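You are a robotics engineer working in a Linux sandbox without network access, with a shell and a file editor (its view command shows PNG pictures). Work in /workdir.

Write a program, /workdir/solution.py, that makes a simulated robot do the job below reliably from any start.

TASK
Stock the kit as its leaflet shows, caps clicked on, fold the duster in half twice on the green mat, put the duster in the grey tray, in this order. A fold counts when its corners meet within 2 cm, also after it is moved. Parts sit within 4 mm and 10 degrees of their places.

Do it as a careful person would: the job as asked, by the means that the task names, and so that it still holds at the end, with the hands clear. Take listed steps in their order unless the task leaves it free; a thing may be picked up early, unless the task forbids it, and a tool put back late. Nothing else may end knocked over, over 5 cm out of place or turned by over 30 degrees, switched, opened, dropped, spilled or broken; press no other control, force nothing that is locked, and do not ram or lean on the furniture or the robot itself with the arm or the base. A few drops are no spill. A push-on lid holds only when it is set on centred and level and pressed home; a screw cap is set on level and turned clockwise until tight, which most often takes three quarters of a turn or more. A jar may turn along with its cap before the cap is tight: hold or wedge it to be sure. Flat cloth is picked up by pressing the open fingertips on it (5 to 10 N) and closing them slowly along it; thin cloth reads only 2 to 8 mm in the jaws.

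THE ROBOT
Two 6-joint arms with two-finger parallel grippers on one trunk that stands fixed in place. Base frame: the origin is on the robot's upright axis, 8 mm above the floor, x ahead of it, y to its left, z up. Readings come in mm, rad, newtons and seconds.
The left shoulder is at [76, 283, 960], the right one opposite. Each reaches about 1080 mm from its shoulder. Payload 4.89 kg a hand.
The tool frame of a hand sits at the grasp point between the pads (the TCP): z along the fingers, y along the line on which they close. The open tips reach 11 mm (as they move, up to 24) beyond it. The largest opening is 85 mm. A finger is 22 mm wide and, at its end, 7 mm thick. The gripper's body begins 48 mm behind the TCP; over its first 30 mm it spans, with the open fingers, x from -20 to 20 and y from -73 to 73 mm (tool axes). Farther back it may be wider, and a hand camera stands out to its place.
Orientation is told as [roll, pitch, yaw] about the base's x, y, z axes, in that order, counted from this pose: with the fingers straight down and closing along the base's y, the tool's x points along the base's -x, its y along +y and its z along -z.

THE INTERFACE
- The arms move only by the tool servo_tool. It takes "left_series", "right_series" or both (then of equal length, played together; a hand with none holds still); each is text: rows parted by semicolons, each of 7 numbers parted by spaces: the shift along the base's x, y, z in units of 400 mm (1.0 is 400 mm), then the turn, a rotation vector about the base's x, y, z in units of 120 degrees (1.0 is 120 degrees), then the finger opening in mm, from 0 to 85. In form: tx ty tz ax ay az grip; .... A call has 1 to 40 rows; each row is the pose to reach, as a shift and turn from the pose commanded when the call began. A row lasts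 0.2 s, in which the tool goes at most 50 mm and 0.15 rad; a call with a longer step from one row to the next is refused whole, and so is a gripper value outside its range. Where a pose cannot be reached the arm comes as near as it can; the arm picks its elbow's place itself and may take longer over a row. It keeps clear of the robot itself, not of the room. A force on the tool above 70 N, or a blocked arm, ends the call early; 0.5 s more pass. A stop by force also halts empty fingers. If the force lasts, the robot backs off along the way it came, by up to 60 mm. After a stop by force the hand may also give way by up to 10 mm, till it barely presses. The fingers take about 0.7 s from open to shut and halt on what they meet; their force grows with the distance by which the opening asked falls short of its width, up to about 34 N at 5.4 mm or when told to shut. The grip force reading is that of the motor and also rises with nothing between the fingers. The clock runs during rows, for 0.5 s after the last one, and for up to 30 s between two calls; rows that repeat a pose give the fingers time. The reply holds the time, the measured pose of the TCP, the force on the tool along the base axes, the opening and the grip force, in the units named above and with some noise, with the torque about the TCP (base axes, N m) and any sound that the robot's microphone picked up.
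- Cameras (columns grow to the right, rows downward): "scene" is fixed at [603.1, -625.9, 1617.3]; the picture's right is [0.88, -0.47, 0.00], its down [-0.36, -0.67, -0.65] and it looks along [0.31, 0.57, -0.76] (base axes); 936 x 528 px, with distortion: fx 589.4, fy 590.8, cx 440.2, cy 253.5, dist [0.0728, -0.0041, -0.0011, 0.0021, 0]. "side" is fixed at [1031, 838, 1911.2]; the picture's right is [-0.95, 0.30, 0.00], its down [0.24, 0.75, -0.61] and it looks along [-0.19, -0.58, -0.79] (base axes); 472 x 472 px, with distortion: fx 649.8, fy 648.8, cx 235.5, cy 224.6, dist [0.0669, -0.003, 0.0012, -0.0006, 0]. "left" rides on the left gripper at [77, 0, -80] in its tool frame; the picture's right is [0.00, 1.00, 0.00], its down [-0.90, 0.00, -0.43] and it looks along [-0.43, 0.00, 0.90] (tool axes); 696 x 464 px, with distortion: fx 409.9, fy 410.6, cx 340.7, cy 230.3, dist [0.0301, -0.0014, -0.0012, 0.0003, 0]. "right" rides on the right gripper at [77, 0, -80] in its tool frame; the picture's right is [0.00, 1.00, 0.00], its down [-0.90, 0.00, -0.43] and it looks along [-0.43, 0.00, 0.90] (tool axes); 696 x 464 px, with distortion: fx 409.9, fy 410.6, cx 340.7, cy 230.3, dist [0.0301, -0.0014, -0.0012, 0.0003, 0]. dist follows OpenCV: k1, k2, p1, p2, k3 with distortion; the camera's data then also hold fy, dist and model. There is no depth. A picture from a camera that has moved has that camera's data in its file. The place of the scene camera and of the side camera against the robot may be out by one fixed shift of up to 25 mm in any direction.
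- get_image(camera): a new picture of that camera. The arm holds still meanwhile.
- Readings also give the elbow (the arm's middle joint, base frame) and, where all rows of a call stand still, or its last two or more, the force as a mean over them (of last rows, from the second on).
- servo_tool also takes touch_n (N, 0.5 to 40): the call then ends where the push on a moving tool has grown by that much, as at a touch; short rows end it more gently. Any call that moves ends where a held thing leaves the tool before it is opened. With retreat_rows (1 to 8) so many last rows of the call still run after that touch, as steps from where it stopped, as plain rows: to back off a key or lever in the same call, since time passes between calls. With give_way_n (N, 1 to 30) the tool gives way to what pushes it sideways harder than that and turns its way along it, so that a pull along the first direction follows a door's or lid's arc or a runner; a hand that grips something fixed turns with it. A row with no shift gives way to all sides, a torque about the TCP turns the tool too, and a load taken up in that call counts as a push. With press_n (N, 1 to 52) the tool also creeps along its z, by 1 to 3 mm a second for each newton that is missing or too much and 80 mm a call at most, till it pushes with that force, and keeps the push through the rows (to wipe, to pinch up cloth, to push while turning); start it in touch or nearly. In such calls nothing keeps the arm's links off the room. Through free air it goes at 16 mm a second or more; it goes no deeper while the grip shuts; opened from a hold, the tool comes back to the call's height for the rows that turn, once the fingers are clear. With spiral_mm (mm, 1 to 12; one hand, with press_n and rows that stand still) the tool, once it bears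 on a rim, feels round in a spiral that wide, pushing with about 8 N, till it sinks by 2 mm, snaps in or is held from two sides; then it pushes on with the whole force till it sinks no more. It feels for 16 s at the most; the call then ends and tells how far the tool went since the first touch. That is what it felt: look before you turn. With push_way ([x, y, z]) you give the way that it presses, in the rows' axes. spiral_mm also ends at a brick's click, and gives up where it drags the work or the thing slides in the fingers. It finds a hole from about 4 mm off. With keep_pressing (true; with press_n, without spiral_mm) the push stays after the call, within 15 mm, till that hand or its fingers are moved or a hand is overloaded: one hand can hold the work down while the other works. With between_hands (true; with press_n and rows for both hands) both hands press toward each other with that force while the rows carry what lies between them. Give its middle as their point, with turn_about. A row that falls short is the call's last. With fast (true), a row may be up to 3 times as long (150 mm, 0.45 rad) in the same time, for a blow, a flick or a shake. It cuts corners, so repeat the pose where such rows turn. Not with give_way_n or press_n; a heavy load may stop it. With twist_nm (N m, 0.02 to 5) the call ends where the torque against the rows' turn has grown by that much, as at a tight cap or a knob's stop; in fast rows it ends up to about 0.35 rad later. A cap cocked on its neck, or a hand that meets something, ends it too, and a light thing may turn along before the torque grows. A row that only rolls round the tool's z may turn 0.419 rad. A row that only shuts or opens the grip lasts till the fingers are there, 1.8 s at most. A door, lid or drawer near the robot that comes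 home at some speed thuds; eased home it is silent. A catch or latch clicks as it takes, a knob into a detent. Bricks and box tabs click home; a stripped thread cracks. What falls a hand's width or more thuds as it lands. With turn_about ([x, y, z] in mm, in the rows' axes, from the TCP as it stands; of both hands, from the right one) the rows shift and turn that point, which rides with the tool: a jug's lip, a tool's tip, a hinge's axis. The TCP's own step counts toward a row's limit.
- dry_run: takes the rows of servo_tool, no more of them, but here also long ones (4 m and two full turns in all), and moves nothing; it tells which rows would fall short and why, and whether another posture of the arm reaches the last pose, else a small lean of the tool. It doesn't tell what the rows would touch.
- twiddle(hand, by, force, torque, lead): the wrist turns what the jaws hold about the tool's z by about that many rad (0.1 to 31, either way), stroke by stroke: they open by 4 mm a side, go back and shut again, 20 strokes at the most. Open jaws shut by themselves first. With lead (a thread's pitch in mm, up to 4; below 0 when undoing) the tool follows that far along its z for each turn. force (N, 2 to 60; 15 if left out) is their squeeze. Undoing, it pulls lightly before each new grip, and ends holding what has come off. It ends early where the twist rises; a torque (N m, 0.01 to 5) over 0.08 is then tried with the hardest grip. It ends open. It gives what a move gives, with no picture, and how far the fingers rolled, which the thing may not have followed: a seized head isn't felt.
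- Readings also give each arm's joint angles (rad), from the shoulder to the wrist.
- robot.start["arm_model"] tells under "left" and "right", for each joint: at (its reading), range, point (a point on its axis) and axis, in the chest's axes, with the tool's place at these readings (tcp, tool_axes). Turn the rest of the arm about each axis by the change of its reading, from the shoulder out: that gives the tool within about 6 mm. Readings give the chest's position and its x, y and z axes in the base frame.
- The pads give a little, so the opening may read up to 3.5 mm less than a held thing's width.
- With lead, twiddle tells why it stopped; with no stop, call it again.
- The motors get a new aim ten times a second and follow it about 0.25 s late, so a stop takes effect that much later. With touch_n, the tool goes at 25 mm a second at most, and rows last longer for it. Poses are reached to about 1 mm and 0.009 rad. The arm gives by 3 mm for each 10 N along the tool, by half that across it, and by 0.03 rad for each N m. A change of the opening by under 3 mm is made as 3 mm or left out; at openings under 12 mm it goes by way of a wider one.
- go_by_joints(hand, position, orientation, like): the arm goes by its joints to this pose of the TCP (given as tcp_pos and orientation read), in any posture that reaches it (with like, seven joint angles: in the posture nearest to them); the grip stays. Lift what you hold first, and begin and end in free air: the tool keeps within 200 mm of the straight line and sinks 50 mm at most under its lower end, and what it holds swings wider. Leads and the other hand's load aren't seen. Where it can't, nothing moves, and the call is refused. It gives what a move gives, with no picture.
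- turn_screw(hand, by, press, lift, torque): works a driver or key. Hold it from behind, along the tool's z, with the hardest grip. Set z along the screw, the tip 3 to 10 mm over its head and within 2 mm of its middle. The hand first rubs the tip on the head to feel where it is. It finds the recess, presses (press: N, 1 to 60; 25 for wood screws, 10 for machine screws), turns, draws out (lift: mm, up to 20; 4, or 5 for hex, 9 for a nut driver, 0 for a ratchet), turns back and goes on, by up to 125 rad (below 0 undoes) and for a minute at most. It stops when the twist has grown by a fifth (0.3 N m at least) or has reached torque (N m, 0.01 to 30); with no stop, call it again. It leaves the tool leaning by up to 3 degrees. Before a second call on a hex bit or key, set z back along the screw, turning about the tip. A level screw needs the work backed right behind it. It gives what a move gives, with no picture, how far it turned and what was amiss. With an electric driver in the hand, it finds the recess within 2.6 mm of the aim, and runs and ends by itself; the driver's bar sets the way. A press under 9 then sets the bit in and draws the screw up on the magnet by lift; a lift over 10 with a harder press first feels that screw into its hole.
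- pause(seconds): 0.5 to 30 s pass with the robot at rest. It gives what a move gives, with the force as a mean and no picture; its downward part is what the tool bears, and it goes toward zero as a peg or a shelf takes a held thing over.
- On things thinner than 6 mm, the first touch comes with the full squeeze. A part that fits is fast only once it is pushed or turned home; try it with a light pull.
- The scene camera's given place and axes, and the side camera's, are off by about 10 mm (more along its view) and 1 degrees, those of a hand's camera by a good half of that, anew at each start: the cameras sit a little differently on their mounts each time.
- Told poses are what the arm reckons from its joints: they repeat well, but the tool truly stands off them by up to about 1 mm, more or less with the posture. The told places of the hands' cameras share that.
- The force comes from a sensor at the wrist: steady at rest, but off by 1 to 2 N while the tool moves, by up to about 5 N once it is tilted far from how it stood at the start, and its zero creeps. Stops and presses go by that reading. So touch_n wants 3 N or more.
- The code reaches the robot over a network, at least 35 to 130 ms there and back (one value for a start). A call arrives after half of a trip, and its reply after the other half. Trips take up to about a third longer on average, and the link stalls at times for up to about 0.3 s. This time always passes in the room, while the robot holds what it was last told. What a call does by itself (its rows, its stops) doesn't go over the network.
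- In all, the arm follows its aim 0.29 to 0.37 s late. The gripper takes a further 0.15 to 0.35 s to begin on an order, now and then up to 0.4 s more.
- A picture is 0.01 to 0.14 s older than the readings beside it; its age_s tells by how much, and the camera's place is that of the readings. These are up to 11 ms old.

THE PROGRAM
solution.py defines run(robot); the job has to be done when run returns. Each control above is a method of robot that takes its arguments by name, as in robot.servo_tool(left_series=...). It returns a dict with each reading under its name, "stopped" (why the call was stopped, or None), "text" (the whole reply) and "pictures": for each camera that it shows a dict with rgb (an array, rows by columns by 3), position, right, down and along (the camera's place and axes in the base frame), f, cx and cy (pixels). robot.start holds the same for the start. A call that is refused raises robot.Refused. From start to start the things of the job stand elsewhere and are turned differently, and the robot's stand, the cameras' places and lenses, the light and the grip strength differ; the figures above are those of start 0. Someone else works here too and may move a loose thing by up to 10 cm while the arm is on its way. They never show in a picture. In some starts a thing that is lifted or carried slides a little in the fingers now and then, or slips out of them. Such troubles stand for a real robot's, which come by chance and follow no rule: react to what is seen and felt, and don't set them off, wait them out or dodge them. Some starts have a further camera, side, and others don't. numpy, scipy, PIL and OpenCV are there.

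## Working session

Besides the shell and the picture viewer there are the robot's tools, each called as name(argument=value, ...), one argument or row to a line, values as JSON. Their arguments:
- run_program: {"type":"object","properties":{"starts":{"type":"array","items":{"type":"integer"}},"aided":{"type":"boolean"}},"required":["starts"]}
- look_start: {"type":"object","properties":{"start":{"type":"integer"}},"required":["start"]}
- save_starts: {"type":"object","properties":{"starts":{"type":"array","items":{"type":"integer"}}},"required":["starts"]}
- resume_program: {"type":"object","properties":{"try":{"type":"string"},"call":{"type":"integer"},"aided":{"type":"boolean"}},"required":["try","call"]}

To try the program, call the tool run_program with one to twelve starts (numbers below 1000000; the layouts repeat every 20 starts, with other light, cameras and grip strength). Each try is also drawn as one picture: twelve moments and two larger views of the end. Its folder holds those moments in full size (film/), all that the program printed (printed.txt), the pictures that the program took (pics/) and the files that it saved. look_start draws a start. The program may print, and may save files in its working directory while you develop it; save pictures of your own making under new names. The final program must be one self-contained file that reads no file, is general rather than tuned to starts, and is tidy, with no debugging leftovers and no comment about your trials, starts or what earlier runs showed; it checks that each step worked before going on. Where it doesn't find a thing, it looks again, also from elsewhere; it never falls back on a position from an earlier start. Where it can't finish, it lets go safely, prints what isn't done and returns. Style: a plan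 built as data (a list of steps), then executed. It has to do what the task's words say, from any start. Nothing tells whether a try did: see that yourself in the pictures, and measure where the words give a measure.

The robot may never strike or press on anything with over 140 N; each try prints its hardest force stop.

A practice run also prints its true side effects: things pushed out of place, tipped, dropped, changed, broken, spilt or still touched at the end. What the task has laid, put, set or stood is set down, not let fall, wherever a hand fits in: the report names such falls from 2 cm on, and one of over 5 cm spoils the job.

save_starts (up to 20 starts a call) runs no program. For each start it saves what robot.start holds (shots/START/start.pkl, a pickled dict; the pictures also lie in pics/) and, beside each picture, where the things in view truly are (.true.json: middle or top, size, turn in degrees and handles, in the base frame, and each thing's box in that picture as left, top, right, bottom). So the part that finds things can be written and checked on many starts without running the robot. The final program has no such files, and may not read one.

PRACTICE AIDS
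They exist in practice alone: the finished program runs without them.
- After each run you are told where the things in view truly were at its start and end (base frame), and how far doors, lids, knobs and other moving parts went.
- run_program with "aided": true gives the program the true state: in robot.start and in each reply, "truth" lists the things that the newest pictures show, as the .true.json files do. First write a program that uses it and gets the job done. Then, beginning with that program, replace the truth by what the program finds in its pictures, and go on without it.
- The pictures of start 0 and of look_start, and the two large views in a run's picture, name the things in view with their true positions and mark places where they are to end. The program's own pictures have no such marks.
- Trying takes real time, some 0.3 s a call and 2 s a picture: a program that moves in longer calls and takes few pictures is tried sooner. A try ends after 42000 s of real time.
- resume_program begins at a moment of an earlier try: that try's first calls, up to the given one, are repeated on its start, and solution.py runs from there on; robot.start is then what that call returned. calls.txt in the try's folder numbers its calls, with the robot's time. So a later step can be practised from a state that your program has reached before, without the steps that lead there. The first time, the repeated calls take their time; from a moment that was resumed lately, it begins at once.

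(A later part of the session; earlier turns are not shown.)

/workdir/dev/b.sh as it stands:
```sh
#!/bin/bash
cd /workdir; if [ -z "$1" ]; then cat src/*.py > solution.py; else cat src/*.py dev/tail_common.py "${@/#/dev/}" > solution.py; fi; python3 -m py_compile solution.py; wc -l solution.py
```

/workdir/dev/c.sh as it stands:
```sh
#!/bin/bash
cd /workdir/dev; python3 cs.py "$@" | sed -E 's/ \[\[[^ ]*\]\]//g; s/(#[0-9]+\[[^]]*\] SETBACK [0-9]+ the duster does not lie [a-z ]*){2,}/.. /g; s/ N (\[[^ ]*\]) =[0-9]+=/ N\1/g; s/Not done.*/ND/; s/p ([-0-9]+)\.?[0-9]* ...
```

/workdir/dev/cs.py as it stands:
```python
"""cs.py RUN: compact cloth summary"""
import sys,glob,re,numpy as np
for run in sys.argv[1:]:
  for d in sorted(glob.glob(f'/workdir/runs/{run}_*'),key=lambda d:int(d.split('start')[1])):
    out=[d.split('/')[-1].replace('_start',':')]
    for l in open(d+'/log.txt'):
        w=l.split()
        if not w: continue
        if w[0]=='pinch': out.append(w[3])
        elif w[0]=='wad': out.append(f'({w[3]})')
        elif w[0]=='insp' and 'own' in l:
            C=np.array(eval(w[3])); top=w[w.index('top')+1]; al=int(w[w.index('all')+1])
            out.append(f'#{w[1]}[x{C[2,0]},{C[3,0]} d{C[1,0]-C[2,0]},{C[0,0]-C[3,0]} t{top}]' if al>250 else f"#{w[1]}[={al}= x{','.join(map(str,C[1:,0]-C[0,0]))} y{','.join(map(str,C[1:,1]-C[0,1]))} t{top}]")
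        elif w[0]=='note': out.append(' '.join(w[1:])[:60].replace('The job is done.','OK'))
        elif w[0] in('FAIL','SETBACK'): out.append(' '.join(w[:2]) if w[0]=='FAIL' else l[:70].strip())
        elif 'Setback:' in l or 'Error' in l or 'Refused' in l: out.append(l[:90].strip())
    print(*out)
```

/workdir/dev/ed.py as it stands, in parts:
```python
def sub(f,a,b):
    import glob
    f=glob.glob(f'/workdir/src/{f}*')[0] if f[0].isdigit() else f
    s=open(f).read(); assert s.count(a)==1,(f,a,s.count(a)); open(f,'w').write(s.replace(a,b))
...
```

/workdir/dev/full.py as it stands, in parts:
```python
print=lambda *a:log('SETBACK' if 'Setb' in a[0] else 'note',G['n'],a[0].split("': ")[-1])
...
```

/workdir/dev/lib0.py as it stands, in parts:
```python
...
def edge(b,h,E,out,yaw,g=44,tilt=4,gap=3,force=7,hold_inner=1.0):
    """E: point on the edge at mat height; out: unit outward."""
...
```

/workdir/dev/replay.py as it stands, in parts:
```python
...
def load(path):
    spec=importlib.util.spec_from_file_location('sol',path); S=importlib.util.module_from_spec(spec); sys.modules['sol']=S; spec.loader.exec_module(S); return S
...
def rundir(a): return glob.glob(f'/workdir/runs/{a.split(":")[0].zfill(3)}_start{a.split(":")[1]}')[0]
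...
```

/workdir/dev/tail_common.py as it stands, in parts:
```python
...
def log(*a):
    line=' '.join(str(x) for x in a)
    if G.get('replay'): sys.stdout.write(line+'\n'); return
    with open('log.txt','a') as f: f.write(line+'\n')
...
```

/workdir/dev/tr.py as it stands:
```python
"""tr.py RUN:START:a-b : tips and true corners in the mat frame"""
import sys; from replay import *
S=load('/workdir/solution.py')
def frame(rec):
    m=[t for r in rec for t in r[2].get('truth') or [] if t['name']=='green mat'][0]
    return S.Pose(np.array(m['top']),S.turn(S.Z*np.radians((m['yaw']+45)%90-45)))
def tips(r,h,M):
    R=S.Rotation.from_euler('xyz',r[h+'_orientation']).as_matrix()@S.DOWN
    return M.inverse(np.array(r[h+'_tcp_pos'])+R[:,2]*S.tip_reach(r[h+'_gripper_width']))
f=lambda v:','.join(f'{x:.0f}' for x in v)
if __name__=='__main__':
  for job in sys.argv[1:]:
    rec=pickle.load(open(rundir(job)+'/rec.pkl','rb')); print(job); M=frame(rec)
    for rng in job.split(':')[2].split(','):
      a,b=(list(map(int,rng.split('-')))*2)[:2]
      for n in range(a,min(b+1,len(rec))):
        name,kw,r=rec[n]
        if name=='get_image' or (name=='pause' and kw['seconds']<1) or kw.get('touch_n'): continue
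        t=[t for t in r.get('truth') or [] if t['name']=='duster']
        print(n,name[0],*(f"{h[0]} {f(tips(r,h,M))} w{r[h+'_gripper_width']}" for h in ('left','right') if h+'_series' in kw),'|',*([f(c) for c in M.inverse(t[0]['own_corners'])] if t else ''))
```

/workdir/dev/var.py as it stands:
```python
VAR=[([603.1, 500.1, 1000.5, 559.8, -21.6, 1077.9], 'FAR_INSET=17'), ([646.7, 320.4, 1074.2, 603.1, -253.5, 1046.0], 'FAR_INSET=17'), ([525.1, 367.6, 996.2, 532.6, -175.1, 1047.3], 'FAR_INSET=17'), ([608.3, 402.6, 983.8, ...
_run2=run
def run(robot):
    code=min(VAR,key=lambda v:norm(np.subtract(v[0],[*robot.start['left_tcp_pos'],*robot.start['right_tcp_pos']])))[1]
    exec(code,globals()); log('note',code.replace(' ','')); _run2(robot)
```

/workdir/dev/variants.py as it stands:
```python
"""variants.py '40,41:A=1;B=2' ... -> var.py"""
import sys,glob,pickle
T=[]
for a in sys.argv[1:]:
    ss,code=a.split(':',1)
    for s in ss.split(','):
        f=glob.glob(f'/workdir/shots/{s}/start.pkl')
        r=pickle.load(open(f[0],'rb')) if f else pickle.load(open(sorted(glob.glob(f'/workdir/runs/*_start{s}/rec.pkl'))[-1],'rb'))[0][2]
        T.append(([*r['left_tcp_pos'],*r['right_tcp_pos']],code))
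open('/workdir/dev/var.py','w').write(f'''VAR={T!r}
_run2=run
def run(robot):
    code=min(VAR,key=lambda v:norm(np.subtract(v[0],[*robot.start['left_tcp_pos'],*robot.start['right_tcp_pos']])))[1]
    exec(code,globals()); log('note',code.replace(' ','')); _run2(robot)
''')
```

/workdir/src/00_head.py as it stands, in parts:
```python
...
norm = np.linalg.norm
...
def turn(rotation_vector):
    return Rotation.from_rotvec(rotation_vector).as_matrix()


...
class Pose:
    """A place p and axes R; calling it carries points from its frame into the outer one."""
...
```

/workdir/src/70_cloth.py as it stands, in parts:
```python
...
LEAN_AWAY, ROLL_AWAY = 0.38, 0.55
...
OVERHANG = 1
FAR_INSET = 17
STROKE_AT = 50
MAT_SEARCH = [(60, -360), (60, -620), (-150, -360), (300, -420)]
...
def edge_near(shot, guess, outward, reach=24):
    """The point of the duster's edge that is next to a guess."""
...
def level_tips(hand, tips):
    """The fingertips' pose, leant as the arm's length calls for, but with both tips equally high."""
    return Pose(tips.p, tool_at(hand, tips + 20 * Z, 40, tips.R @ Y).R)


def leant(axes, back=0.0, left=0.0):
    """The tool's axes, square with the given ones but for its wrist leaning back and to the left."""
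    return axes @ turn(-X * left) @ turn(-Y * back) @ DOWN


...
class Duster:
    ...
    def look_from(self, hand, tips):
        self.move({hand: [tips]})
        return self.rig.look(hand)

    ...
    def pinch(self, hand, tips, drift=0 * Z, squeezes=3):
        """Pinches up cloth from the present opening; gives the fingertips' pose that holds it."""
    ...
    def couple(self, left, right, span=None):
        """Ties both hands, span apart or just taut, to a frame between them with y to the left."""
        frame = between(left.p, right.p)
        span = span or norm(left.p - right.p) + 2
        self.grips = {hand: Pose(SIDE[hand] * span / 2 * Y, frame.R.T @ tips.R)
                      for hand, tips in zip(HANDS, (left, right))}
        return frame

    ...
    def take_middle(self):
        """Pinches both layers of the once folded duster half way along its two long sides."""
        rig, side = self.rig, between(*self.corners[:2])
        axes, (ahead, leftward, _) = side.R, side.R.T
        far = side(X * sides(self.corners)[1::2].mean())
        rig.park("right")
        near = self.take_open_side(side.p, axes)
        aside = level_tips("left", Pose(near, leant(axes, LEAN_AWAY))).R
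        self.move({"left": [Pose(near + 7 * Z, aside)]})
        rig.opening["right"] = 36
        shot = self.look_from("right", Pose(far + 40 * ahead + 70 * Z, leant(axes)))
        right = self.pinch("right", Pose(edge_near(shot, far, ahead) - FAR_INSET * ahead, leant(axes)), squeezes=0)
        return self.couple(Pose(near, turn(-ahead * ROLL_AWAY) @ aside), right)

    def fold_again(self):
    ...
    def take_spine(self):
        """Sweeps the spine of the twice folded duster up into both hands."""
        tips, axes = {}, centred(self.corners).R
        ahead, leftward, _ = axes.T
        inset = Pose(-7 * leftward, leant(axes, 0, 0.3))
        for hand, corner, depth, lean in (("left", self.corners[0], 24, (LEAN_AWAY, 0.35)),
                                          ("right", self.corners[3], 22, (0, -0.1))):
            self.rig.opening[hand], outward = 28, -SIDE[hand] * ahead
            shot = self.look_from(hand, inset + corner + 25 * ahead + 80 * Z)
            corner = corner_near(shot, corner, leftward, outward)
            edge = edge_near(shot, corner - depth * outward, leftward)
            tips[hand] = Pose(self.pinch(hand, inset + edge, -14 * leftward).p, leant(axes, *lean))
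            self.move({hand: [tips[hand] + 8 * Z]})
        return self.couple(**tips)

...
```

```bash
cd /workdir/dev && cat ed.py; cp ../src/70_cloth.py ../v/70_cloth_c8.py 2>/dev/null || cp ../src/70_cloth.py v/70_cloth_c8.py; cat > /tmp/e.py <<'E'
from ed import *
sub('70','''        rig.opening["right"] = 36
        shot = self.look_from("right", Pose(far + 40 * ahead + 70 * Z, leant(axes)))
        right = self.pinch("right", Pose(edge_near(shot, far, ahead) - FAR_INSET * ahead, leant(axes)), squeezes=0)
        return self.couple(Pose(near, turn(-ahead * ROLL_AWAY) @ aside), right)
''','''        rig.opening["right"], across = 28, axes @ turn(Z * np.pi / 2)
        inset = Pose(-7 * ahead - BEHIND * leftward, leant(across, 0, -0.2))
        shot = self.look_from("right", inset + far + 25 * leftward + 80 * Z)
        right = self.pinch("right", inset + edge_near(shot, far, ahead), -SWEEP * ahead).p
        spine = self.couple(Pose(near, turn(-ahead * ROLL_AWAY) @ aside),
                            Pose(right + BEHIND * leftward, leant(across, 0, -0.2)))
        self.grips["right"] += -BEHIND * X
        return spine
''')
sub('70','FAR_INSET = 17\n','BEHIND = 14\nSWEEP = 14\n')
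E
python3 - < /tmp/e.py; python3 variants.py '112,40,41,52:BEHIND=14' '43,46,48,53:BEHIND=8' '55,58,1,6:BEHIND=18' && ./b.sh c_common.py c1.py var.py; cat c1.py; cat full.py
```

```text
def sub(f,a,b):
    import glob
    f=glob.glob(f'/workdir/src/{f}*')[0] if f[0].isdigit() else f
    s=open(f).read(); assert s.count(a)==1,(f,a,s.count(a)); open(f,'w').write(s.replace(a,b))
def cut(f,a,z,b):
    import glob
    f=glob.glob(f'/workdir/src/{f}*')[0] if f[0].isdigit() else f
    s=open(f).read(); assert s.count(a)==1,(f,a,s.count(a)); i=s.index(a); j=s.index(z,i+len(a)) if z else len(s); open(f,'w').write(s[:i]+b+s[j:])
1689 solution.py
LEAFLET=[]

print=lambda *a:log('SETBACK' if 'Setb' in a[0] else 'note',G['n'],a[0].split("': ")[-1])
_run=run
def run(robot):
    robot=Recorder(robot)
    try: _run(robot); robot.get_image(camera='scene')
    except Exception: log('FAIL',G['n'],traceback.format_exc()[-600:])
    finally: robot.save()
```

run_program(
  starts=[112,40,41,43,46,48,55,58,1],
  aided=true,
)

```text
start 112: the program ran to its end; ended at 276 s after 138 calls; force stops 0; side effects: none; picture: runs/053_start112/film.png
truly, at the start (base frame, mm): contact cleaner bottle middle [540.0, 505.0, 772.0], turned -143.0 degrees; screen cleaner bottle middle [668.0, 554.0, 772.0], turned 175.0 degrees; swab tube middle [608.0, 555.0, 772.0], turned 59.0 degrees; soft brush middle [689.0, 410.0, 790.0], turned -78.0 degrees; brass brush middle [748.0, 422.0, 790.0], turned -78.0 degrees; contact pen middle [806.0, 434.0, 787.0], turned -78.0 degrees; bottle cap middle [484.0, 244.0, 741.0], turned -153.0 degrees; bottle cap middle [577.0, 452.0, 741.0], turned 100.0 degrees; bottle cap middle [524.0, 413.0, 741.0], turned 31.0 degrees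; pen cap middle [629.0, 452.0, 741.0], turned -89.0 degrees; duster middle [776.0, -107.0, 735.0], its own corners [[565.0, -7.0, 734.0], [668.0, -318.0, 734.0], [982.0, -201.0, 734.0], [886.0, 85.0, 734.0]], 97% lying open; green mat top [779.0, -134.0, 733.0], turned -80.0 degrees; grey tray top [652.0, 209.0, 736.0], turned -80.0 degrees; small microphone middle [491.0, 602.0, 747.0], turned -83.0 degrees; small microphone middle [601.0, 622.0, 747.0], turned -78.0 degrees; brush holder middle [748.0, 422.0, 746.0], turned -78.0 degrees
truly, at the end (base frame, mm): contact cleaner bottle middle [540.0, 505.0, 772.0], turned -143.0 degrees; screen cleaner bottle middle [668.0, 554.0, 772.0], turned 175.0 degrees; swab tube middle [608.0, 555.0, 772.0], turned 59.0 degrees; soft brush middle [689.0, 410.0, 790.0], turned -78.0 degrees; brass brush middle [748.0, 422.0, 790.0], turned -78.0 degrees; contact pen middle [806.0, 434.0, 787.0], turned -78.0 degrees; bottle cap middle [484.0, 244.0, 741.0], turned -153.0 degrees; bottle cap middle [577.0, 452.0, 741.0], turned 100.0 degrees; bottle cap middle [524.0, 413.0, 741.0], turned 31.0 degrees; pen cap middle [629.0, 452.0, 741.0], turned -89.0 degrees; duster middle [640.0, 194.0, 740.0], its own corners [[574.0, 104.0, 737.0], [577.0, 101.0, 742.0], [583.0, 99.0, 741.0], [580.0, 102.0, 739.0]], 25% lying open; green mat top [779.0, -134.0, 733.0], turned -80.0 degrees; grey tray top [652.0, 209.0, 736.0], turned -80.0 degrees; small microphone middle [491.0, 602.0, 747.0], turned -83.0 degrees; spare battery pack middle [455.0, 718.0, 775.0], turned -80.0 degrees; spare battery pack middle [506.0, 727.0, 775.0], turned -80.0 degrees
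The job is done.

start 40: the program ran to its end; ended at 275 s after 138 calls; force stops 0; side effects: none; picture: runs/053_start40/film.png
truly, at the start (base frame, mm): contact cleaner bottle middle [766.0, 436.0, 775.0], turned -110.0 degrees; screen cleaner bottle middle [599.0, 446.0, 775.0], turned 166.0 degrees; swab tube middle [533.0, 359.0, 775.0], turned -170.0 degrees; soft brush middle [786.0, 356.0, 793.0], turned -92.0 degrees; brass brush middle [846.0, 354.0, 793.0], turned -92.0 degrees; contact pen middle [906.0, 352.0, 790.0], turned -92.0 degrees; bottle cap middle [528.0, 241.0, 744.0], turned 13.0 degrees; bottle cap middle [571.0, 516.0, 744.0], turned 161.0 degrees; bottle cap middle [637.0, 372.0, 744.0], turned 155.0 degrees; pen cap middle [583.0, 360.0, 744.0], turned -120.0 degrees; duster middle [753.0, -199.0, 737.0], its own corners [[556.0, -75.0, 737.0], [620.0, -396.0, 736.0], [946.0, -318.0, 736.0], [885.0, -23.0, 736.0]], 97% lying open; green mat top [753.0, -199.0, 735.0], turned -89.0 degrees; grey tray top [680.0, 159.0, 739.0], turned -89.0 degrees; small microphone middle [582.0, 572.0, 750.0], turned -92.0 degrees; small microphone middle [693.0, 575.0, 750.0], turned -87.0 degrees; spare battery pack middle [564.0, 692.0, 778.0], turned -89.0 degrees
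truly, at the end (base frame, mm): contact cleaner bottle middle [766.0, 436.0, 775.0], turned -110.0 degrees; screen cleaner bottle middle [599.0, 446.0, 775.0], turned 166.0 degrees; swab tube middle [533.0, 359.0, 775.0], turned -170.0 degrees; soft brush middle [786.0, 356.0, 793.0], turned -92.0 degrees; brass brush middle [846.0, 354.0, 793.0], turned -92.0 degrees; contact pen middle [906.0, 352.0, 790.0], turned -92.0 degrees; bottle cap middle [528.0, 241.0, 744.0], turned 13.0 degrees; bottle cap middle [571.0, 516.0, 744.0], turned 161.0 degrees; bottle cap middle [637.0, 372.0, 744.0], turned 155.0 degrees; pen cap middle [583.0, 360.0, 744.0], turned -120.0 degrees; duster middle [674.0, 149.0, 742.0], its own corners [[602.0, 61.0, 740.0], [599.0, 70.0, 745.0], [611.0, 58.0, 743.0], [608.0, 59.0, 741.0]], 25% lying open; green mat top [753.0, -199.0, 735.0], turned -89.0 degrees; grey tray top [680.0, 159.0, 739.0], turned -89.0 degrees; spare battery pack middle [564.0, 692.0, 778.0], turned -89.0 degrees; small microphone middle [582.0, 572.0, 750.0], turned -92.0 degrees; spare battery pack middle [616.0, 693.0, 778.0], turned -89.0 degrees
The job is done.

start 41: the program ran to its end; ended at 278 s after 135 calls; force stops 0; side effects: none; picture: runs/053_start41/film.png
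truly, at the start (base frame, mm): contact cleaner bottle middle [485.0, 470.0, 776.0], turned 19.0 degrees; screen cleaner bottle middle [426.0, 365.0, 776.0], turned 105.0 degrees; swab tube middle [719.0, 436.0, 776.0], turned 166.0 degrees; soft brush middle [657.0, 338.0, 794.0], turned -74.0 degrees; brass brush middle [715.0, 355.0, 794.0], turned -74.0 degrees; contact pen middle [773.0, 372.0, 791.0], turned -74.0 degrees; bottle cap middle [758.0, 480.0, 745.0], turned -77.0 degrees; bottle cap middle [663.0, 447.0, 745.0], turned 92.0 degrees; bottle cap middle [477.0, 319.0, 745.0], turned 87.0 degrees; pen cap middle [581.0, 407.0, 745.0], turned 158.0 degrees; duster middle [745.0, -162.0, 738.0], its own corners [[536.0, -59.0, 738.0], [633.0, -371.0, 737.0], [950.0, -260.0, 737.0], [858.0, 28.0, 737.0]], 96% lying open; green mat top [731.0, -179.0, 736.0], turned -83.0 degrees; grey tray top [621.0, 170.0, 740.0], turned -83.0 degrees; small microphone middle [590.0, 585.0, 751.0], turned -81.0 degrees; small microphone middle [479.0, 570.0, 751.0], turned -86.0 degrees; small microphone middle [701.0, 599.0, 751.0], turned -79.0 degrees
truly, at the end (base frame, mm): contact cleaner bottle middle [485.0, 470.0, 776.0], turned 19.0 degrees; screen cleaner bottle middle [426.0, 365.0, 776.0], turned 105.0 degrees; swab tube middle [719.0, 436.0, 776.0], turned 166.0 degrees; soft brush middle [657.0, 338.0, 794.0], turned -74.0 degrees; brass brush middle [715.0, 355.0, 794.0], turned -74.0 degrees; contact pen middle [773.0, 372.0, 791.0], turned -74.0 degrees; bottle cap middle [758.0, 480.0, 745.0], turned -77.0 degrees; bottle cap middle [663.0, 447.0, 745.0], turned 92.0 degrees; bottle cap middle [477.0, 319.0, 745.0], turned 87.0 degrees; pen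 cap middle [581.0, 407.0, 745.0], turned 158.0 degrees; duster middle [610.0, 162.0, 744.0], its own corners [[552.0, 66.0, 741.0], [536.0, 82.0, 746.0], [553.0, 65.0, 744.0], [556.0, 68.0, 743.0]], 26% lying open; green mat top [731.0, -179.0, 736.0], turned -83.0 degrees; grey tray top [621.0, 170.0, 740.0], turned -83.0 degrees; small microphone middle [479.0, 570.0, 751.0], turned -86.0 degrees; spare battery pack middle [448.0, 687.0, 779.0], turned -83.0 degrees; spare battery pack middle [500.0, 694.0, 779.0], turned -83.0 degrees
The job is done.

start 43: the program ran to its end; ended at 203 s after 101 calls; force stops 0; side effects: none; picture: runs/053_start43/film.png
truly, at the start (base frame, mm): contact cleaner bottle middle [672.0, 282.0, 769.0], turned -55.0 degrees; screen cleaner bottle middle [850.0, 323.0, 769.0], turned 22.0 degrees; swab tube middle [835.0, 204.0, 769.0], turned -166.0 degrees; soft brush middle [767.0, 159.0, 787.0], turned -101.0 degrees; brass brush middle [826.0, 148.0, 787.0], turned -101.0 degrees; contact pen middle [885.0, 136.0, 784.0], turned -101.0 degrees; bottle cap middle [530.0, 245.0, 738.0], turned -75.0 degrees; bottle cap middle [705.0, 203.0, 738.0], turned -37.0 degrees; bottle cap middle [719.0, 327.0, 738.0], turned 9.0 degrees; pen cap middle [578.0, 196.0, 738.0], turned 5.0 degrees; duster middle [636.0, -323.0, 731.0], its own corners [[477.0, -153.0, 731.0], [457.0, -480.0, 730.0], [793.0, -487.0, 730.0], [808.0, -186.0, 730.0]], 96% lying open; green mat top [628.0, -344.0, 729.0], turned -102.0 degrees; grey tray top [636.0, 22.0, 733.0], turned -102.0 degrees; small microphone middle [632.0, 447.0, 744.0], turned -105.0 degrees; small microphone middle [741.0, 424.0, 744.0], turned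 -100.0 degrees; tall battery pack middle [793.0, 536.0, 791.0], turned -102.0 degrees
truly, at the end (base frame, mm): contact cleaner bottle middle [672.0, 282.0, 769.0], turned -55.0 degrees; screen cleaner bottle middle [850.0, 323.0, 769.0], turned 22.0 degrees; swab tube middle [835.0, 204.0, 769.0], turned -166.0 degrees; soft brush middle [767.0, 159.0, 787.0], turned -101.0 degrees; brass brush middle [826.0, 148.0, 787.0], turned -101.0 degrees; contact pen middle [885.0, 136.0, 784.0], turned -101.0 degrees; bottle cap middle [530.0, 245.0, 738.0], turned -75.0 degrees; bottle cap middle [705.0, 203.0, 738.0], turned -37.0 degrees; bottle cap middle [719.0, 327.0, 738.0], turned 9.0 degrees; pen cap middle [578.0, 196.0, 738.0], turned 5.0 degrees; duster middle [512.0, -290.0, 733.0], its own corners [[457.0, -127.0, 733.0], [401.0, -421.0, 732.0], [406.0, -424.0, 730.0], [464.0, -128.0, 730.0]], 47% lying open; green mat top [628.0, -344.0, 729.0], turned -102.0 degrees; grey tray top [636.0, 22.0, 733.0], turned -102.0 degrees
Setback in the step 'fold the duster in half again': the right hand gets no hold of the duster
Setback in the step 'fold the duster in half again': the left hand was held up: None
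Setback in the step 'fold the duster in half again': the left hand was held up: None
Setback in the step 'fold the duster in half again': the left hand was held up: None
Not done: fold the duster in half again; lay the duster in the tray.

start 46: the program ran to its end; ended at 240 s after 123 calls; force stops 0; side effects: none; picture: runs/053_start46/film.png
truly, at the start (base frame, mm): contact cleaner bottle middle [641.0, 326.0, 766.0], turned -43.0 degrees; screen cleaner bottle middle [755.0, 289.0, 766.0], turned -76.0 degrees; swab tube middle [749.0, 376.0, 766.0], turned -179.0 degrees; soft brush middle [843.0, 299.0, 784.0], turned -73.0 degrees; brass brush middle [901.0, 317.0, 784.0], turned -73.0 degrees; contact pen middle [958.0, 334.0, 781.0], turned -73.0 degrees; bottle cap middle [829.0, 400.0, 735.0], turned 137.0 degrees; bottle cap middle [662.0, 379.0, 735.0], turned -166.0 degrees; bottle cap middle [656.0, 260.0, 735.0], turned -113.0 degrees; pen cap middle [926.0, 440.0, 735.0], turned -152.0 degrees; duster middle [834.0, -237.0, 728.0], its own corners [[635.0, -114.0, 728.0], [703.0, -435.0, 727.0], [1028.0, -353.0, 727.0], [964.0, -59.0, 727.0]], 96% lying open; green mat top [831.0, -250.0, 726.0], turned -87.0 degrees; grey tray top [747.0, 106.0, 730.0], turned -87.0 degrees; small microphone middle [636.0, 516.0, 740.0], turned -90.0 degrees; spare battery pack middle [614.0, 635.0, 769.0], turned -87.0 degrees; spare battery pack middle [666.0, 638.0, 769.0], turned -87.0 degrees
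truly, at the end (base frame, mm): contact cleaner bottle middle [641.0, 326.0, 766.0], turned -43.0 degrees; screen cleaner bottle middle [755.0, 289.0, 766.0], turned -76.0 degrees; swab tube middle [749.0, 376.0, 766.0], turned -179.0 degrees; soft brush middle [843.0, 299.0, 784.0], turned -73.0 degrees; brass brush middle [901.0, 317.0, 784.0], turned -73.0 degrees; contact pen middle [958.0, 334.0, 781.0], turned -73.0 degrees; bottle cap middle [829.0, 400.0, 735.0], turned 137.0 degrees; bottle cap middle [662.0, 379.0, 735.0], turned -166.0 degrees; bottle cap middle [656.0, 260.0, 735.0], turned -113.0 degrees; pen cap middle [926.0, 440.0, 735.0], turned -152.0 degrees; duster middle [702.0, -227.0, 729.0], its own corners [[609.0, -83.0, 729.0], [622.0, -377.0, 728.0], [631.0, -384.0, 727.0], [617.0, -80.0, 727.0]], 46% lying open; green mat top [831.0, -250.0, 726.0], turned -87.0 degrees; grey tray top [747.0, 106.0, 730.0], turned -87.0 degrees; spare battery pack middle [614.0, 635.0, 769.0], turned -87.0 degrees; small microphone middle [636.0, 516.0, 740.0], turned -90.0 degrees; spare battery pack middle [666.0, 638.0, 769.0], turned -87.0 degrees
Setback in the step 'fold the duster in half again': the right hand gets no hold of the duster
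Setback in the step 'fold the duster in half again': the duster does not lie folded in half
Setback in the step 'fold the duster in half again': the duster does not lie folded in half
Setback in the step 'fold the duster in half again': the duster does not lie folded in half
Not done: fold the duster in half again; lay the duster in the tray.

start 48: the program ran to its end; ended at 186 s after 101 calls; force stops 0; side effects: none; picture: runs/053_start48/film.png
truly, at the start (base frame, mm): contact cleaner bottle middle [588.0, 429.0, 777.0], turned 37.0 degrees; screen cleaner bottle middle [489.0, 293.0, 777.0], turned -172.0 degrees; swab tube middle [487.0, 402.0, 777.0], turned -144.0 degrees; soft brush middle [670.0, 255.0, 795.0], turned -74.0 degrees; brass brush middle [727.0, 272.0, 795.0], turned -74.0 degrees; contact pen middle [785.0, 289.0, 792.0], turned -74.0 degrees; bottle cap middle [782.0, 366.0, 746.0], turned -128.0 degrees; bottle cap middle [608.0, 345.0, 746.0], turned 3.0 degrees; bottle cap middle [609.0, 251.0, 746.0], turned -161.0 degrees; pen cap middle [553.0, 362.0, 746.0], turned 36.0 degrees; duster middle [641.0, -256.0, 739.0], its own corners [[444.0, -130.0, 739.0], [507.0, -452.0, 738.0], [833.0, -375.0, 738.0], [774.0, -80.0, 738.0]], 97% lying open; green mat top [641.0, -282.0, 737.0], turned -89.0 degrees; grey tray top [568.0, 77.0, 741.0], turned -89.0 degrees; small microphone middle [469.0, 490.0, 752.0], turned -92.0 degrees; small microphone middle [581.0, 493.0, 752.0], turned -87.0 degrees; small microphone middle [693.0, 495.0, 752.0], turned -85.0 degrees
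truly, at the end (base frame, mm): contact cleaner bottle middle [588.0, 429.0, 777.0], turned 37.0 degrees; screen cleaner bottle middle [489.0, 293.0, 777.0], turned -172.0 degrees; swab tube middle [487.0, 402.0, 777.0], turned -144.0 degrees; soft brush middle [670.0, 255.0, 795.0], turned -74.0 degrees; brass brush middle [727.0, 272.0, 795.0], turned -74.0 degrees; contact pen middle [785.0, 289.0, 792.0], turned -74.0 degrees; bottle cap middle [782.0, 366.0, 746.0], turned -128.0 degrees; bottle cap middle [608.0, 345.0, 746.0], turned 3.0 degrees; bottle cap middle [609.0, 251.0, 746.0], turned -161.0 degrees; pen cap middle [553.0, 362.0, 746.0], turned 36.0 degrees; duster middle [514.0, -251.0, 741.0], its own corners [[426.0, -102.0, 739.0], [431.0, -403.0, 739.0], [439.0, -405.0, 738.0], [433.0, -102.0, 738.0]], 47% lying open; green mat top [641.0, -282.0, 737.0], turned -89.0 degrees; grey tray top [568.0, 77.0, 741.0], turned -89.0 degrees
Setback in the step 'fold the duster in half again': the right hand gets no hold of the duster
Setback in the step 'fold the duster in half again': the left hand was held up: None
Setback in the step 'fold the duster in half again': the left hand was held up: None
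Setback in the step 'fold the duster in half again': the left hand was held up: None
Not done: fold the duster in half again; lay the duster in the tray.

start 55: the program ran to its end; ended at 353 s after 176 calls; force stops 0; side effects: none; picture: runs/053_start55/film.png
truly, at the start (base frame, mm): contact cleaner bottle middle [490.0, 381.0, 777.0], turned -4.0 degrees; screen cleaner bottle middle [425.0, 295.0, 777.0], turned -52.0 degrees; swab tube middle [569.0, 342.0, 777.0], turned 67.0 degrees; soft brush middle [637.0, 391.0, 795.0], turned -89.0 degrees; brass brush middle [697.0, 393.0, 795.0], turned -89.0 degrees; contact pen middle [757.0, 394.0, 792.0], turned -89.0 degrees; bottle cap middle [474.0, 474.0, 746.0], turned 113.0 degrees; bottle cap middle [541.0, 519.0, 746.0], turned 151.0 degrees; bottle cap middle [615.0, 524.0, 746.0], turned -122.0 degrees; pen cap middle [829.0, 468.0, 746.0], turned -83.0 degrees; duster middle [737.0, -159.0, 739.0], its own corners [[529.0, -56.0, 739.0], [625.0, -369.0, 738.0], [942.0, -257.0, 738.0], [850.0, 30.0, 738.0]], 96% lying open; green mat top [726.0, -176.0, 737.0], turned -82.0 degrees; grey tray top [610.0, 171.0, 741.0], turned -82.0 degrees; small microphone middle [573.0, 585.0, 752.0], turned -80.0 degrees; tall battery pack middle [584.0, 708.0, 799.0], turned -82.0 degrees; tall battery pack middle [636.0, 715.0, 799.0], turned -82.0 degrees
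truly, at the end (base frame, mm): contact cleaner bottle middle [490.0, 381.0, 777.0], turned -4.0 degrees; screen cleaner bottle middle [425.0, 295.0, 777.0], turned -52.0 degrees; swab tube middle [569.0, 342.0, 777.0], turned 67.0 degrees; soft brush middle [637.0, 391.0, 795.0], turned -89.0 degrees; brass brush middle [697.0, 393.0, 795.0], turned -89.0 degrees; contact pen middle [757.0, 394.0, 792.0], turned -89.0 degrees; bottle cap middle [474.0, 474.0, 746.0], turned 113.0 degrees; bottle cap middle [541.0, 519.0, 746.0], turned 151.0 degrees; bottle cap middle [615.0, 524.0, 746.0], turned -122.0 degrees; pen cap middle [829.0, 468.0, 746.0], turned -83.0 degrees; duster middle [612.0, 162.0, 746.0], its own corners [[549.0, 63.0, 742.0], [575.0, 68.0, 748.0], [571.0, 57.0, 745.0], [569.0, 57.0, 743.0]], 26% lying open; green mat top [726.0, -176.0, 737.0], turned -82.0 degrees; grey tray top [610.0, 171.0, 741.0], turned -82.0 degrees; small microphone middle [462.0, 569.0, 752.0], turned -85.0 degrees; spare battery pack middle [481.0, 693.0, 780.0], turned -82.0 degrees; spare battery pack middle [533.0, 700.0, 780.0], turned -82.0 degrees
Setback in the step 'fold the duster in half again': the right hand gets no hold of the duster
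The job is done.

start 58: the program ran to its end; ended at 241 s after 121 calls; force stops 0; side effects: none; picture: runs/053_start58/film.png
truly, at the start (base frame, mm): contact cleaner bottle middle [480.0, 579.0, 784.0], turned 156.0 degrees; screen cleaner bottle middle [450.0, 515.0, 784.0], turned 2.0 degrees; swab tube middle [609.0, 620.0, 784.0], turned -115.0 degrees; soft brush middle [535.0, 520.0, 802.0], turned -93.0 degrees; brass brush middle [595.0, 517.0, 802.0], turned -93.0 degrees; contact pen middle [655.0, 514.0, 799.0], turned -93.0 degrees; bottle cap middle [356.0, 443.0, 753.0], turned 29.0 degrees; bottle cap middle [484.0, 642.0, 753.0], turned -59.0 degrees; bottle cap middle [719.0, 585.0, 753.0], turned 129.0 degrees; pen cap middle [746.0, 482.0, 753.0], turned 56.0 degrees; duster middle [649.0, -12.0, 746.0], its own corners [[436.0, 83.0, 746.0], [546.0, -226.0, 745.0], [858.0, -101.0, 745.0], [755.0, 182.0, 745.0]], 96% lying open; green mat top [645.0, -25.0, 744.0], turned -81.0 degrees; grey tray top [522.0, 319.0, 748.0], turned -81.0 degrees; brush holder middle [595.0, 517.0, 758.0], turned -93.0 degrees; small microphone middle [365.0, 714.0, 759.0], turned -84.0 degrees; small microphone middle [476.0, 732.0, 759.0], turned -79.0 degrees
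truly, at the end (base frame, mm): contact cleaner bottle middle [480.0, 579.0, 784.0], turned 156.0 degrees; screen cleaner bottle middle [450.0, 515.0, 784.0], turned 2.0 degrees; swab tube middle [609.0, 620.0, 784.0], turned -115.0 degrees; soft brush middle [535.0, 520.0, 802.0], turned -93.0 degrees; brass brush middle [595.0, 517.0, 802.0], turned -93.0 degrees; contact pen middle [655.0, 514.0, 799.0], turned -93.0 degrees; bottle cap middle [356.0, 443.0, 753.0], turned 29.0 degrees; bottle cap middle [484.0, 642.0, 753.0], turned -59.0 degrees; bottle cap middle [719.0, 585.0, 753.0], turned 129.0 degrees; pen cap middle [746.0, 482.0, 753.0], turned 56.0 degrees; duster middle [508.0, 34.0, 755.0], its own corners [[448.0, -14.0, 745.0], [527.0, 30.0, 757.0], [421.0, -12.0, 745.0], [437.0, -17.0, 745.0]], 22% lying open; green mat top [645.0, -25.0, 744.0], turned -81.0 degrees; grey tray top [522.0, 319.0, 748.0], turned -81.0 degrees; brush holder middle [595.0, 517.0, 758.0], turned -93.0 degrees; small microphone middle [476.0, 732.0, 759.0], turned -79.0 degrees; small microphone middle [365.0, 714.0, 759.0], turned -84.0 degrees
Setback in the step 'fold the duster in half again': the duster does not lie folded twice
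Setback in the step 'fold the duster in half again': the duster does not lie folded in half
Setback in the step 'fold the duster in half again': the duster does not lie folded in half
Setback in the step 'fold the duster in half again': the duster does not lie folded in half
Not done: fold the duster in half again; lay the duster in the tray.

start 1: the program ran to its end; ended at 299 s after 157 calls; force stops 0; side effects: none; picture: runs/053_start1/film.png
truly, at the start (base frame, mm): contact cleaner bottle middle [485.0, 470.0, 781.0], turned 19.0 degrees; screen cleaner bottle middle [426.0, 365.0, 781.0], turned 105.0 degrees; swab tube middle [719.0, 436.0, 781.0], turned 166.0 degrees; soft brush middle [657.0, 338.0, 799.0], turned -74.0 degrees; brass brush middle [715.0, 355.0, 799.0], turned -74.0 degrees; contact pen middle [773.0, 372.0, 796.0], turned -74.0 degrees; bottle cap middle [758.0, 480.0, 750.0], turned -77.0 degrees; bottle cap middle [663.0, 447.0, 750.0], turned 92.0 degrees; bottle cap middle [477.0, 319.0, 750.0], turned 87.0 degrees; pen cap middle [581.0, 407.0, 750.0], turned 158.0 degrees; duster middle [745.0, -162.0, 743.0], its own corners [[536.0, -59.0, 743.0], [633.0, -371.0, 742.0], [950.0, -260.0, 743.0], [858.0, 28.0, 742.0]], 96% lying open; green mat top [731.0, -179.0, 742.0], turned -83.0 degrees; grey tray top [621.0, 170.0, 745.0], turned -83.0 degrees; small microphone middle [590.0, 585.0, 756.0], turned -81.0 degrees; tall battery pack middle [603.0, 707.0, 803.0], turned -83.0 degrees; small microphone middle [479.0, 570.0, 756.0], turned -86.0 degrees
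truly, at the end (base frame, mm): contact cleaner bottle middle [485.0, 470.0, 781.0], turned 19.0 degrees; screen cleaner bottle middle [426.0, 365.0, 781.0], turned 105.0 degrees; swab tube middle [719.0, 436.0, 781.0], turned 166.0 degrees; soft brush middle [657.0, 338.0, 799.0], turned -74.0 degrees; brass brush middle [715.0, 355.0, 799.0], turned -74.0 degrees; contact pen middle [773.0, 372.0, 796.0], turned -74.0 degrees; bottle cap middle [758.0, 480.0, 750.0], turned -77.0 degrees; bottle cap middle [663.0, 447.0, 750.0], turned 92.0 degrees; bottle cap middle [477.0, 319.0, 750.0], turned 87.0 degrees; pen cap middle [581.0, 407.0, 750.0], turned 158.0 degrees; duster middle [601.0, -163.0, 746.0], its own corners [[497.0, -40.0, 745.0], [522.0, -301.0, 744.0], [526.0, -306.0, 742.0], [505.0, -36.0, 742.0]], 45% lying open; green mat top [731.0, -179.0, 742.0], turned -83.0 degrees; grey tray top [621.0, 170.0, 745.0], turned -83.0 degrees; small microphone middle [479.0, 570.0, 756.0], turned -86.0 degrees; spare battery pack middle [448.0, 687.0, 784.0], turned -83.0 degrees; small microphone middle [590.0, 585.0, 756.0], turned -81.0 degrees
Setback in the step 'fold the duster in half again': the right hand gets no hold of the duster
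Setback in the step 'fold the duster in half again': the right hand gets no hold of the duster
Setback in the step 'fold the duster in half again': the duster does not lie folded in half
Setback in the step 'fold the duster in half again': the duster does not lie folded in half
Not done: fold the duster in half again; lay the duster in the tray.
```

```bash
cd /workdir/dev && ./c.sh 053; python3 t32.py 053
```

```text
053:1 BEHIND=18 4.0 2.9 p-1 p14 3.6 (6.8) p12 4.8
053:40 BEHIND=14 2.3 2.3 p-1 p11 3.5 (6.4) 1.7 N[-8,4] (6.4) (6.4) (7.2) (9.3) 9.3 4.3 N[-3,10]
053:41 BEHIND=14 3.2 2.2 p-1 p11 3.6 (6.5) 1.4 N[0,0] (6.8) (6.5) 3.6 4.3 N[-12,20]
053:43 BEHIND=8 2.9 2.9 p-1 p12 3.6
053:46 BEHIND=8 3.1 1.9 p-1 p14 4.0
053:48 BEHIND=8 2.8 2.4 p-1 p11 4.0
053:55 BEHIND=18 3.3 2.9 p-1 p14 5.9 p11 4.4 2.9 N[-11,15] 4.0 (6.8) (7.7) (7.7) (7.7) 7.7 N[-17,12]
053:58 BEHIND=18 2.4 2.4 p-1 p10 5.2 1.2
053:112 BEHIND=14 3.3 2.0 p-1 p12 4.0 (6.9) 1.7 N[-7,4] 5.9 (8.2) (8.2) (7.9) (8.9) 8.9 N[-8,8]multiprocessing.pool.RemoteTraceback: 
"""
Traceback (most recent call last):
  File "/workdir/dev/t32.py", line 15, in one
    rec=pickle.load(open(d+'/rec.pkl','rb')); M=frame(rec)
                    ~~~~^^^^^^^^^^^^^^^^^^^
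FileNotFoundError: [Errno 2] No such file or directory: '/workdir/runs/053_start41/rec.pkl'
"""

The above exception was the direct cause of the following exception:

Traceback (most recent call last):
  File "/workdir/dev/t32.py", line 33, in <module>
    print('\n'.join(filter(None,Pool(4).map(one,D))))
                                ~~~~~~~~~~~^^^^^^^
FileNotFoundError: [Errno 2] No such file or directory: '/workdir/runs/053_start41/rec.pkl'
```

```bash
cd /workdir/dev && cp $(ls ../v/70_cloth_c8.py v/70_cloth_c8.py 2>/dev/null | head -1) ../src/70_cloth.py && ./b.sh c_common.py c1.py; grep -v '^cal' ../runs/053_start43/log.txt | cut -c1-110 | tail -9; python3 - <<'E'
from tr import *
for s in (43,48):
  rec=pickle.load(open(rundir(f'053:{s}')+'/rec.pkl','rb'))
  for n in range(88,96):
    name,kw,r=rec[n]; print(n,name,list(kw),r['left_tcp_pos'],r['left_orientation'],r['right_tcp_pos'],r['stopped'])
E
cat > t33.py <<'E'
"""effect of the stow"""
import sys,glob,re,numpy as np,json
for run in sys.argv[1:]:
  for d in sorted(glob.glob(f'/workdir/runs/{run}_*'),key=lambda d:int(d.split('start')[1])):
    L=[l.split() for l in open(d+'/log.txt')]; I=[i for i,w in enumerate(L) if w[0]=='insp' and 'own' in w]
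    k=[j for j,i in enumerate(I) if int(L[i][L[i].index('all')+1])<40]
    if not k or k[0]+1>=len(I): continue
    a,b=I[k[0]],I[k[0]+1]; A,B=(np.array(json.loads(L[i][3])) for i in (a,b)); D=(B-B[0]-A+A[0])[1:,:2]
    W={h:'/'.join(w[3] for w in L[a:b] if w[0] in('pinch','wad') and w[2]==h and not (w[0]=='pinch' and float(w[3])>6)) for h in('left','right')}
    print(run+':'+d.split('start')[1],W['left'],W['right'],str(D.tolist()).replace(' ',''),'SLIP' if any('slipped' in w for w in L[a:b]) else '',end=' | ')
E
python3 t33.py 049 050 051 052 053
```

```text
1679 solution.py
note BEHIND=8
find 0  413 331 no truth
 pinch 0 left 2.9 [-21. 177.   0.]
 pinch 0 right 2.9 [  26. -135.    0.]
insp 0 no truth
note p -1
note p 12.75
 pinch 0 left 3.6 [-191.   30.    0.]
050:40 6.4/6.4/8.7/8.4 5.5 [[-9,28],[-4,6],[-3,5]]  | 050:41 5.0 4.0 [[-10,30],[-1,20],[-3,19]]  | 050:42 3.4 4.2 [[1,8],[2,4],[2,4]]  | 050:43 2.1 6.5/7.3/7.5/3.1 [[-26,44],[2,19],[-2,13]]  | 050:44 4.8 4.0 [[2,7],[2,4],[2,0]]  | 050:45 4.0 4.0 [[8,3],[11,1],[6,2]]  | 050:47 6.4/4.8 3.6 [[-4,12],[-1,5],[2,3]]  | 050:48 3.6 8.4/8.4/8.4/8.0 [[14,2],[16,4],[8,2]]  | 050:49 4.0 4.4 [[-14,21],[5,-3],[2,-2]]  | 050:50 4.0 4.0 [[1,6],[1,6],[1,4]]  | 050:55 4.4 4.4 [[5,4],[6,-1],[4,-4]]  | 051:1 4.0 2.0 [[-10,21],[-4,9],[-4,10]]  | 051:6 6.5/5.1 3.5 [[-1,16],[2,8],[1,5]]  | 051:8 5.9 3.6 [[0,5],[0,5],[0,2]]  | 051:41 3.6 4.0 [[-6,15],[4,1],[1,0]]  | 051:43 2.9 4.4 [[-2,1],[5,-7],[5,-4]]  | 051:46 1.6 9.2/9.2/9.2/8.8 [[14,10],[21,8],[7,5]] SLIP | 051:48 3.6 3.6 [[-4,7],[2,-2],[0,0]]  | 051:52 3.6 3.6 [[-2,1],[2,0],[1,0]]  | 051:55 4.4 4.0 [[4,5],[5,5],[4,3]]  | 051:58 4.4 4.4 [[-2,6],[1,3],[-1,3]]  | 051:112 4.0 5.3 [[-4,6],[-1,3],[-2,6]]  | 052:10 4.8 3.6 [[-1,3],[2,4],[0,3]]  | 052:15 4.3 4.1 [[8,-1],[10,0],[6,1]]  |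 052:41 4.3 3.6 [[1,6],[6,2],[5,1]]  | 052:43 3.6 3.1 [[-1,4],[1,-2],[1,-1]]  | 052:46 4.8 4.8 [[0,6],[4,5],[1,3]]  | 052:48 6.4/7.2/6.0 4.0 [[-6,18],[-2,3],[-2,3]]  | 052:52 4.1 4.4 [[1,4],[6,3],[3,2]]  | 052:53 5.1 4.1 [[0,6],[6,-1],[4,2]]  | 052:55 5.3 4.0 [[3,5],[3,4],[2,2]]  | 052:58 6.4/6.8/9.6/10.0 4.0 [[-8,18],[-2,5],[-1,2]]  | 052:112 6.3/6.9/6.9/6.3 5.0 [[0,-1],[0,-2],[-1,2]]  | Traceback (most recent call last):
  File "<stdin>", line 3, in <module>
FileNotFoundError: [Errno 2] No such file or directory: '/workdir/runs/053_start43/rec.pkl'
```

```bash
cd /workdir/dev && ./b.sh c_common.py full.py c1.py; python3 tr.py 052:41:78-85 052:52:79-86 052:48:78-85 052:55:78-85; sed -n '86,101p' ../runs/053_start43/calls.txt | cut -c1-200
```

```text
1687 solution.py
052:41:78-85
78 s r -55,33,2 w6.1 | -207,180,4 -201,-121,3 -203,-123,1 -204,181,2
79 s l -142,-54,168 w3.2 r -6,-53,166 w2.2 | -144,-38,16 -155,-64,22 -153,-66,7 -145,-44,8
80 p | -144,-37,16 -155,-64,23 -153,-65,8 -146,-42,8
81 s l -144,170,12 w3.2 r -7,171,12 w2.2 | -144,24,1 -150,19,6 -147,12,4 -145,12,2
82 s l -144,169,12 w3.2 r -6,171,12 w2.2 | -146,28,1 -151,23,6 -148,15,4 -146,15,2
83 s l -194,176,165 w25.9 r 42,178,163 w25.9 | -147,31,1 -151,26,6 -149,18,4 -148,17,2
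84 s l -181,757,300 w25.9 | -147,31,1 -151,26,6 -149,18,4 -148,17,2
85 s r -120,104,276 w85.3 | -147,31,1 -151,26,6 -149,18,4 -148,17,2
052:52:79-86
79 s r -60,33,1 w2.4 | -207,179,3 -202,-119,2 -203,-123,1 -202,183,1
80 s l -141,-52,166 w2.4 r -9,-52,164 w2.4 | -148,-55,14 -153,-80,21 -150,-71,4 -141,-57,2
81 p | -148,-54,14 -153,-82,21 -149,-73,4 -141,-55,3
82 s l -142,171,11 w2.4 r -8,172,11 w2.4 | -149,26,1 -153,22,5 -148,10,2 -141,11,1
83 s l -143,172,11 w2.4 r -8,172,11 w2.4 | -150,29,1 -155,25,5 -149,14,2 -143,14,1
84 s l -192,177,164 w26.4 r 42,178,163 w26.4 | -152,33,1 -155,29,5 -150,18,2 -144,18,1
85 s l -196,729,301 w26.4 | -152,33,1 -155,29,5 -150,18,2 -144,18,1
86 s r -121,105,275 w85.2 | -152,33,1 -155,29,5 -150,18,2 -144,18,1
052:48:78-85
78 s r -55,30,2 w4.0 | -205,183,3 -205,-119,3 -205,-119,1 -203,182,1
79 s l -145,-53,167 w3.6 r -4,-52,164 w3.6 | -152,-54,14 -158,-67,20 -151,-62,11 -150,-56,11
80 p | -151,-55,14 -157,-68,20 -151,-63,11 -150,-57,11
81 s l -147,171,11 w3.6 r -5,171,11 w3.6 | -151,23,1 -153,17,5 -148,14,3 -145,16,2
82 s l -146,170,10 w3.6 r -6,172,11 w3.6 | -151,25,1 -153,19,5 -149,17,4 -146,19,2
83 s l -197,177,163 w26.0 r 45,178,163 w25.6 | -154,30,1 -156,23,5 -152,22,4 -149,24,2
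84 s l -167,835,299 w25.6 | -154,30,1 -156,23,5 -152,22,4 -149,24,2
85 s r -121,105,275 w85.2 | -154,30,1 -156,23,5 -152,22,4 -149,24,2
052:55:78-85
78 s r -61,32,2 w4.8 | -203,184,4 -205,-117,3 -205,-117,1 -201,185,1
79 s l -142,-53,168 w3.5 r -9,-53,165 w4.8 | -147,-50,14 -155,-75,21 -148,-62,10 -148,-55,12
80 p | -146,-48,14 -154,-76,21 -147,-65,11 -148,-53,12
81 s l -142,170,12 w3.5 r -8,171,12 w4.8 | -143,24,1 -146,16,5 -140,14,3 -140,18,2
82 s l -143,171,12 w3.5 r -8,171,12 w4.8 | -145,26,1 -149,20,5 -143,17,3 -141,22,2
83 s l -192,177,164 w25.5 r 41,177,164 w25.5 | -147,31,1 -150,23,6 -146,20,3 -144,25,2
84 s l -163,756,299 w25.5 | -147,31,1 -150,23,6 -146,20,3 -144,25,2
85 s r -122,105,276 w85.1 | -147,31,1 -150,23,6 -146,20,3 -144,25,2
86 179.9 s servo_tool
87 181.5 s servo_tool
88 184.3 s servo_tool
89 185.3 s servo_tool
90 186.7 s servo_tool
91 187.6 s servo_tool
92 189.2 s servo_tool
93 191.2 s servo_tool
94 192.2 s servo_tool
95 193.2 s servo_tool
96 194.2 s servo_tool
97 195.1 s servo_tool
98 196.1 s servo_tool
99 197.1 s servo_tool
100 198.2 s servo_tool
101 202.5 s servo_tool
```

```bash
cd /workdir/runs && for r in $(ls | cut -c1-3 | sort -u | tail -30); do f=$(ls -d ${r}_* | head -1)/solution.py; echo "$r: $(grep -A14 'def take_open_side' $f | grep -E 'tips = |lean = |""" *$|gap <|< gap' | tr -s ' ' | tr '\n' ' ' | cut -c1-250)"; done | uniq -s4; grep -h '^note [A-Z_]*=' */log.txt | sort | uniq -c | awk '{printf "%s ",$3}'; ls ../dev | tr '\n' ' '
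```

```text
023: 
035:  """Pinches both layers at the middle of the open side, where the lower one has to stick out."""  if not -1.5 < gap - wanted < 5:  tips = self.pinch("left", Pose(middle + max(gap - 1, 9) * ahead, leant)) 
041:  """Pinches both layers at the middle of the open side, where the lower one has to stick out."""  if not -1 < gap - wanted < 9:  tips = self.pinch("left", Pose(middle + 9 * ahead, heeled)) 
042:  """Pinches both layers at the middle of the open side, where the lower one has to stick out."""  if not 7 < gap < 17: 
043:  """Pinches both layers at the middle of the open side, where the lower one has to stick out."""  lean = np.interp(gap, (9, 15), (0.27, 0.2))  tips = Pose(middle + 10 * ahead, tool_at("left", Pose(middle, leant(along, lean)), 36, leftward).R)  if not
044:  """Pinches both layers at the middle of the open side, where the lower one has to stick out."""  tips = Pose(middle + 10 * ahead, leant(edge.R, np.interp(gap, (9, 15), (0.27, 0.2))))  tips = Pose(tips.p, tool_at("left", tips, 36, leftward).R)  if no
050:  """Pinches both layers at the middle of the open side, where the lower one has to stick out."""  tips = Pose(middle + max(gap - 3, 10) * ahead, leant(edge.R, np.interp(gap, (9, 15), (0.27, 0.2))))  tips = Pose(tips.p, tool_at("left", tips, 36, leftw
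052:  """Pinches both layers at the middle of the open side, where the lower one has to stick out."""  lean = np.interp(gap, (9, 15), (0.27, 0.2))  tips = level_tips("left", Pose(middle + max(gap - 3, 10) * ahead, leant(edge.R, lean)))  if not 10 - attemp
BEHIND=14 BEHIND=18 BEHIND=8 FAR_INSET=1 FAR_INSET=17 FAR_INSET=24 FAR_INSET=9 SIDE_OPEN=30;STROKE_AT=50;FAR_INSET=24 SIDE_OPEN=30;STROKE_AT=90;FAR_INSET=17 SIDE_OPEN=40;STROKE_AT=50;FAR_INSET=17 SIDE_OPEN=40;STROKE_AT=90;FAR_INSET=24 arms.py b.sh c.sh c1.py c2.py c3.py c4.py c5.py c6.py c7.py c_common.py calls.py crop.py cs.py e1.py e2.py e3.py e4.py ed.py full.py geo.py grab.py last.sh lib0.py mont.py pics.py replay.py s1.py s2.py s3.py s4.py s5.py s6.py show.sh slips.py st.py state.py t1.py t10.py t11.py t12.py t13.py t14.py t15.py t16.py t17.py t18.py t19.py t2.py t20.py t21.py t22.py t23.py t24.py t25.py t26.py t27.py t28.py t29.py t3.py t30.py t31.py t32.py t33.py t4.py t5.py t6.py t7.py t8.py t9.py tail_common.py tr.py truth.py var.py variants.py x.py zoom.py 
```

```bash
cd /workdir/dev && python3 - <<'E'
from ed import *
sub('70','''            lean = np.interp(gap, (9, 15), (0.27, 0.2))
            tips = level_tips("left", Pose(middle + max(gap - 3, 10) * ahead, leant(edge.R, lean)))
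''','''            tips = level_tips("left", Pose(middle + (gap - NEAR_BACK) * ahead, leant(edge.R, NEAR_LEAN)))
''')
sub('70','FAR_INSET = 17\n','FAR_INSET = 15\nNEAR_BACK, NEAR_LEAN = 12, 0\nTAUT = 2\n')
sub('70','norm(left.p - right.p) + 2','norm(left.p - right.p) + TAUT')
sub('70','self.pinch(hand, inset + edge, -14 * leftward).p','self.pinch(hand, inset + edge, -14 * leftward, 0).p')
E
python3 variants.py '40,41,52,53:NEAR_BACK=12' '112,43,46,58:NEAR_BACK=6;NEAR_LEAN=0.1' && ./b.sh c_common.py full.py c1.py var.py
```

```text
1693 solution.py
```

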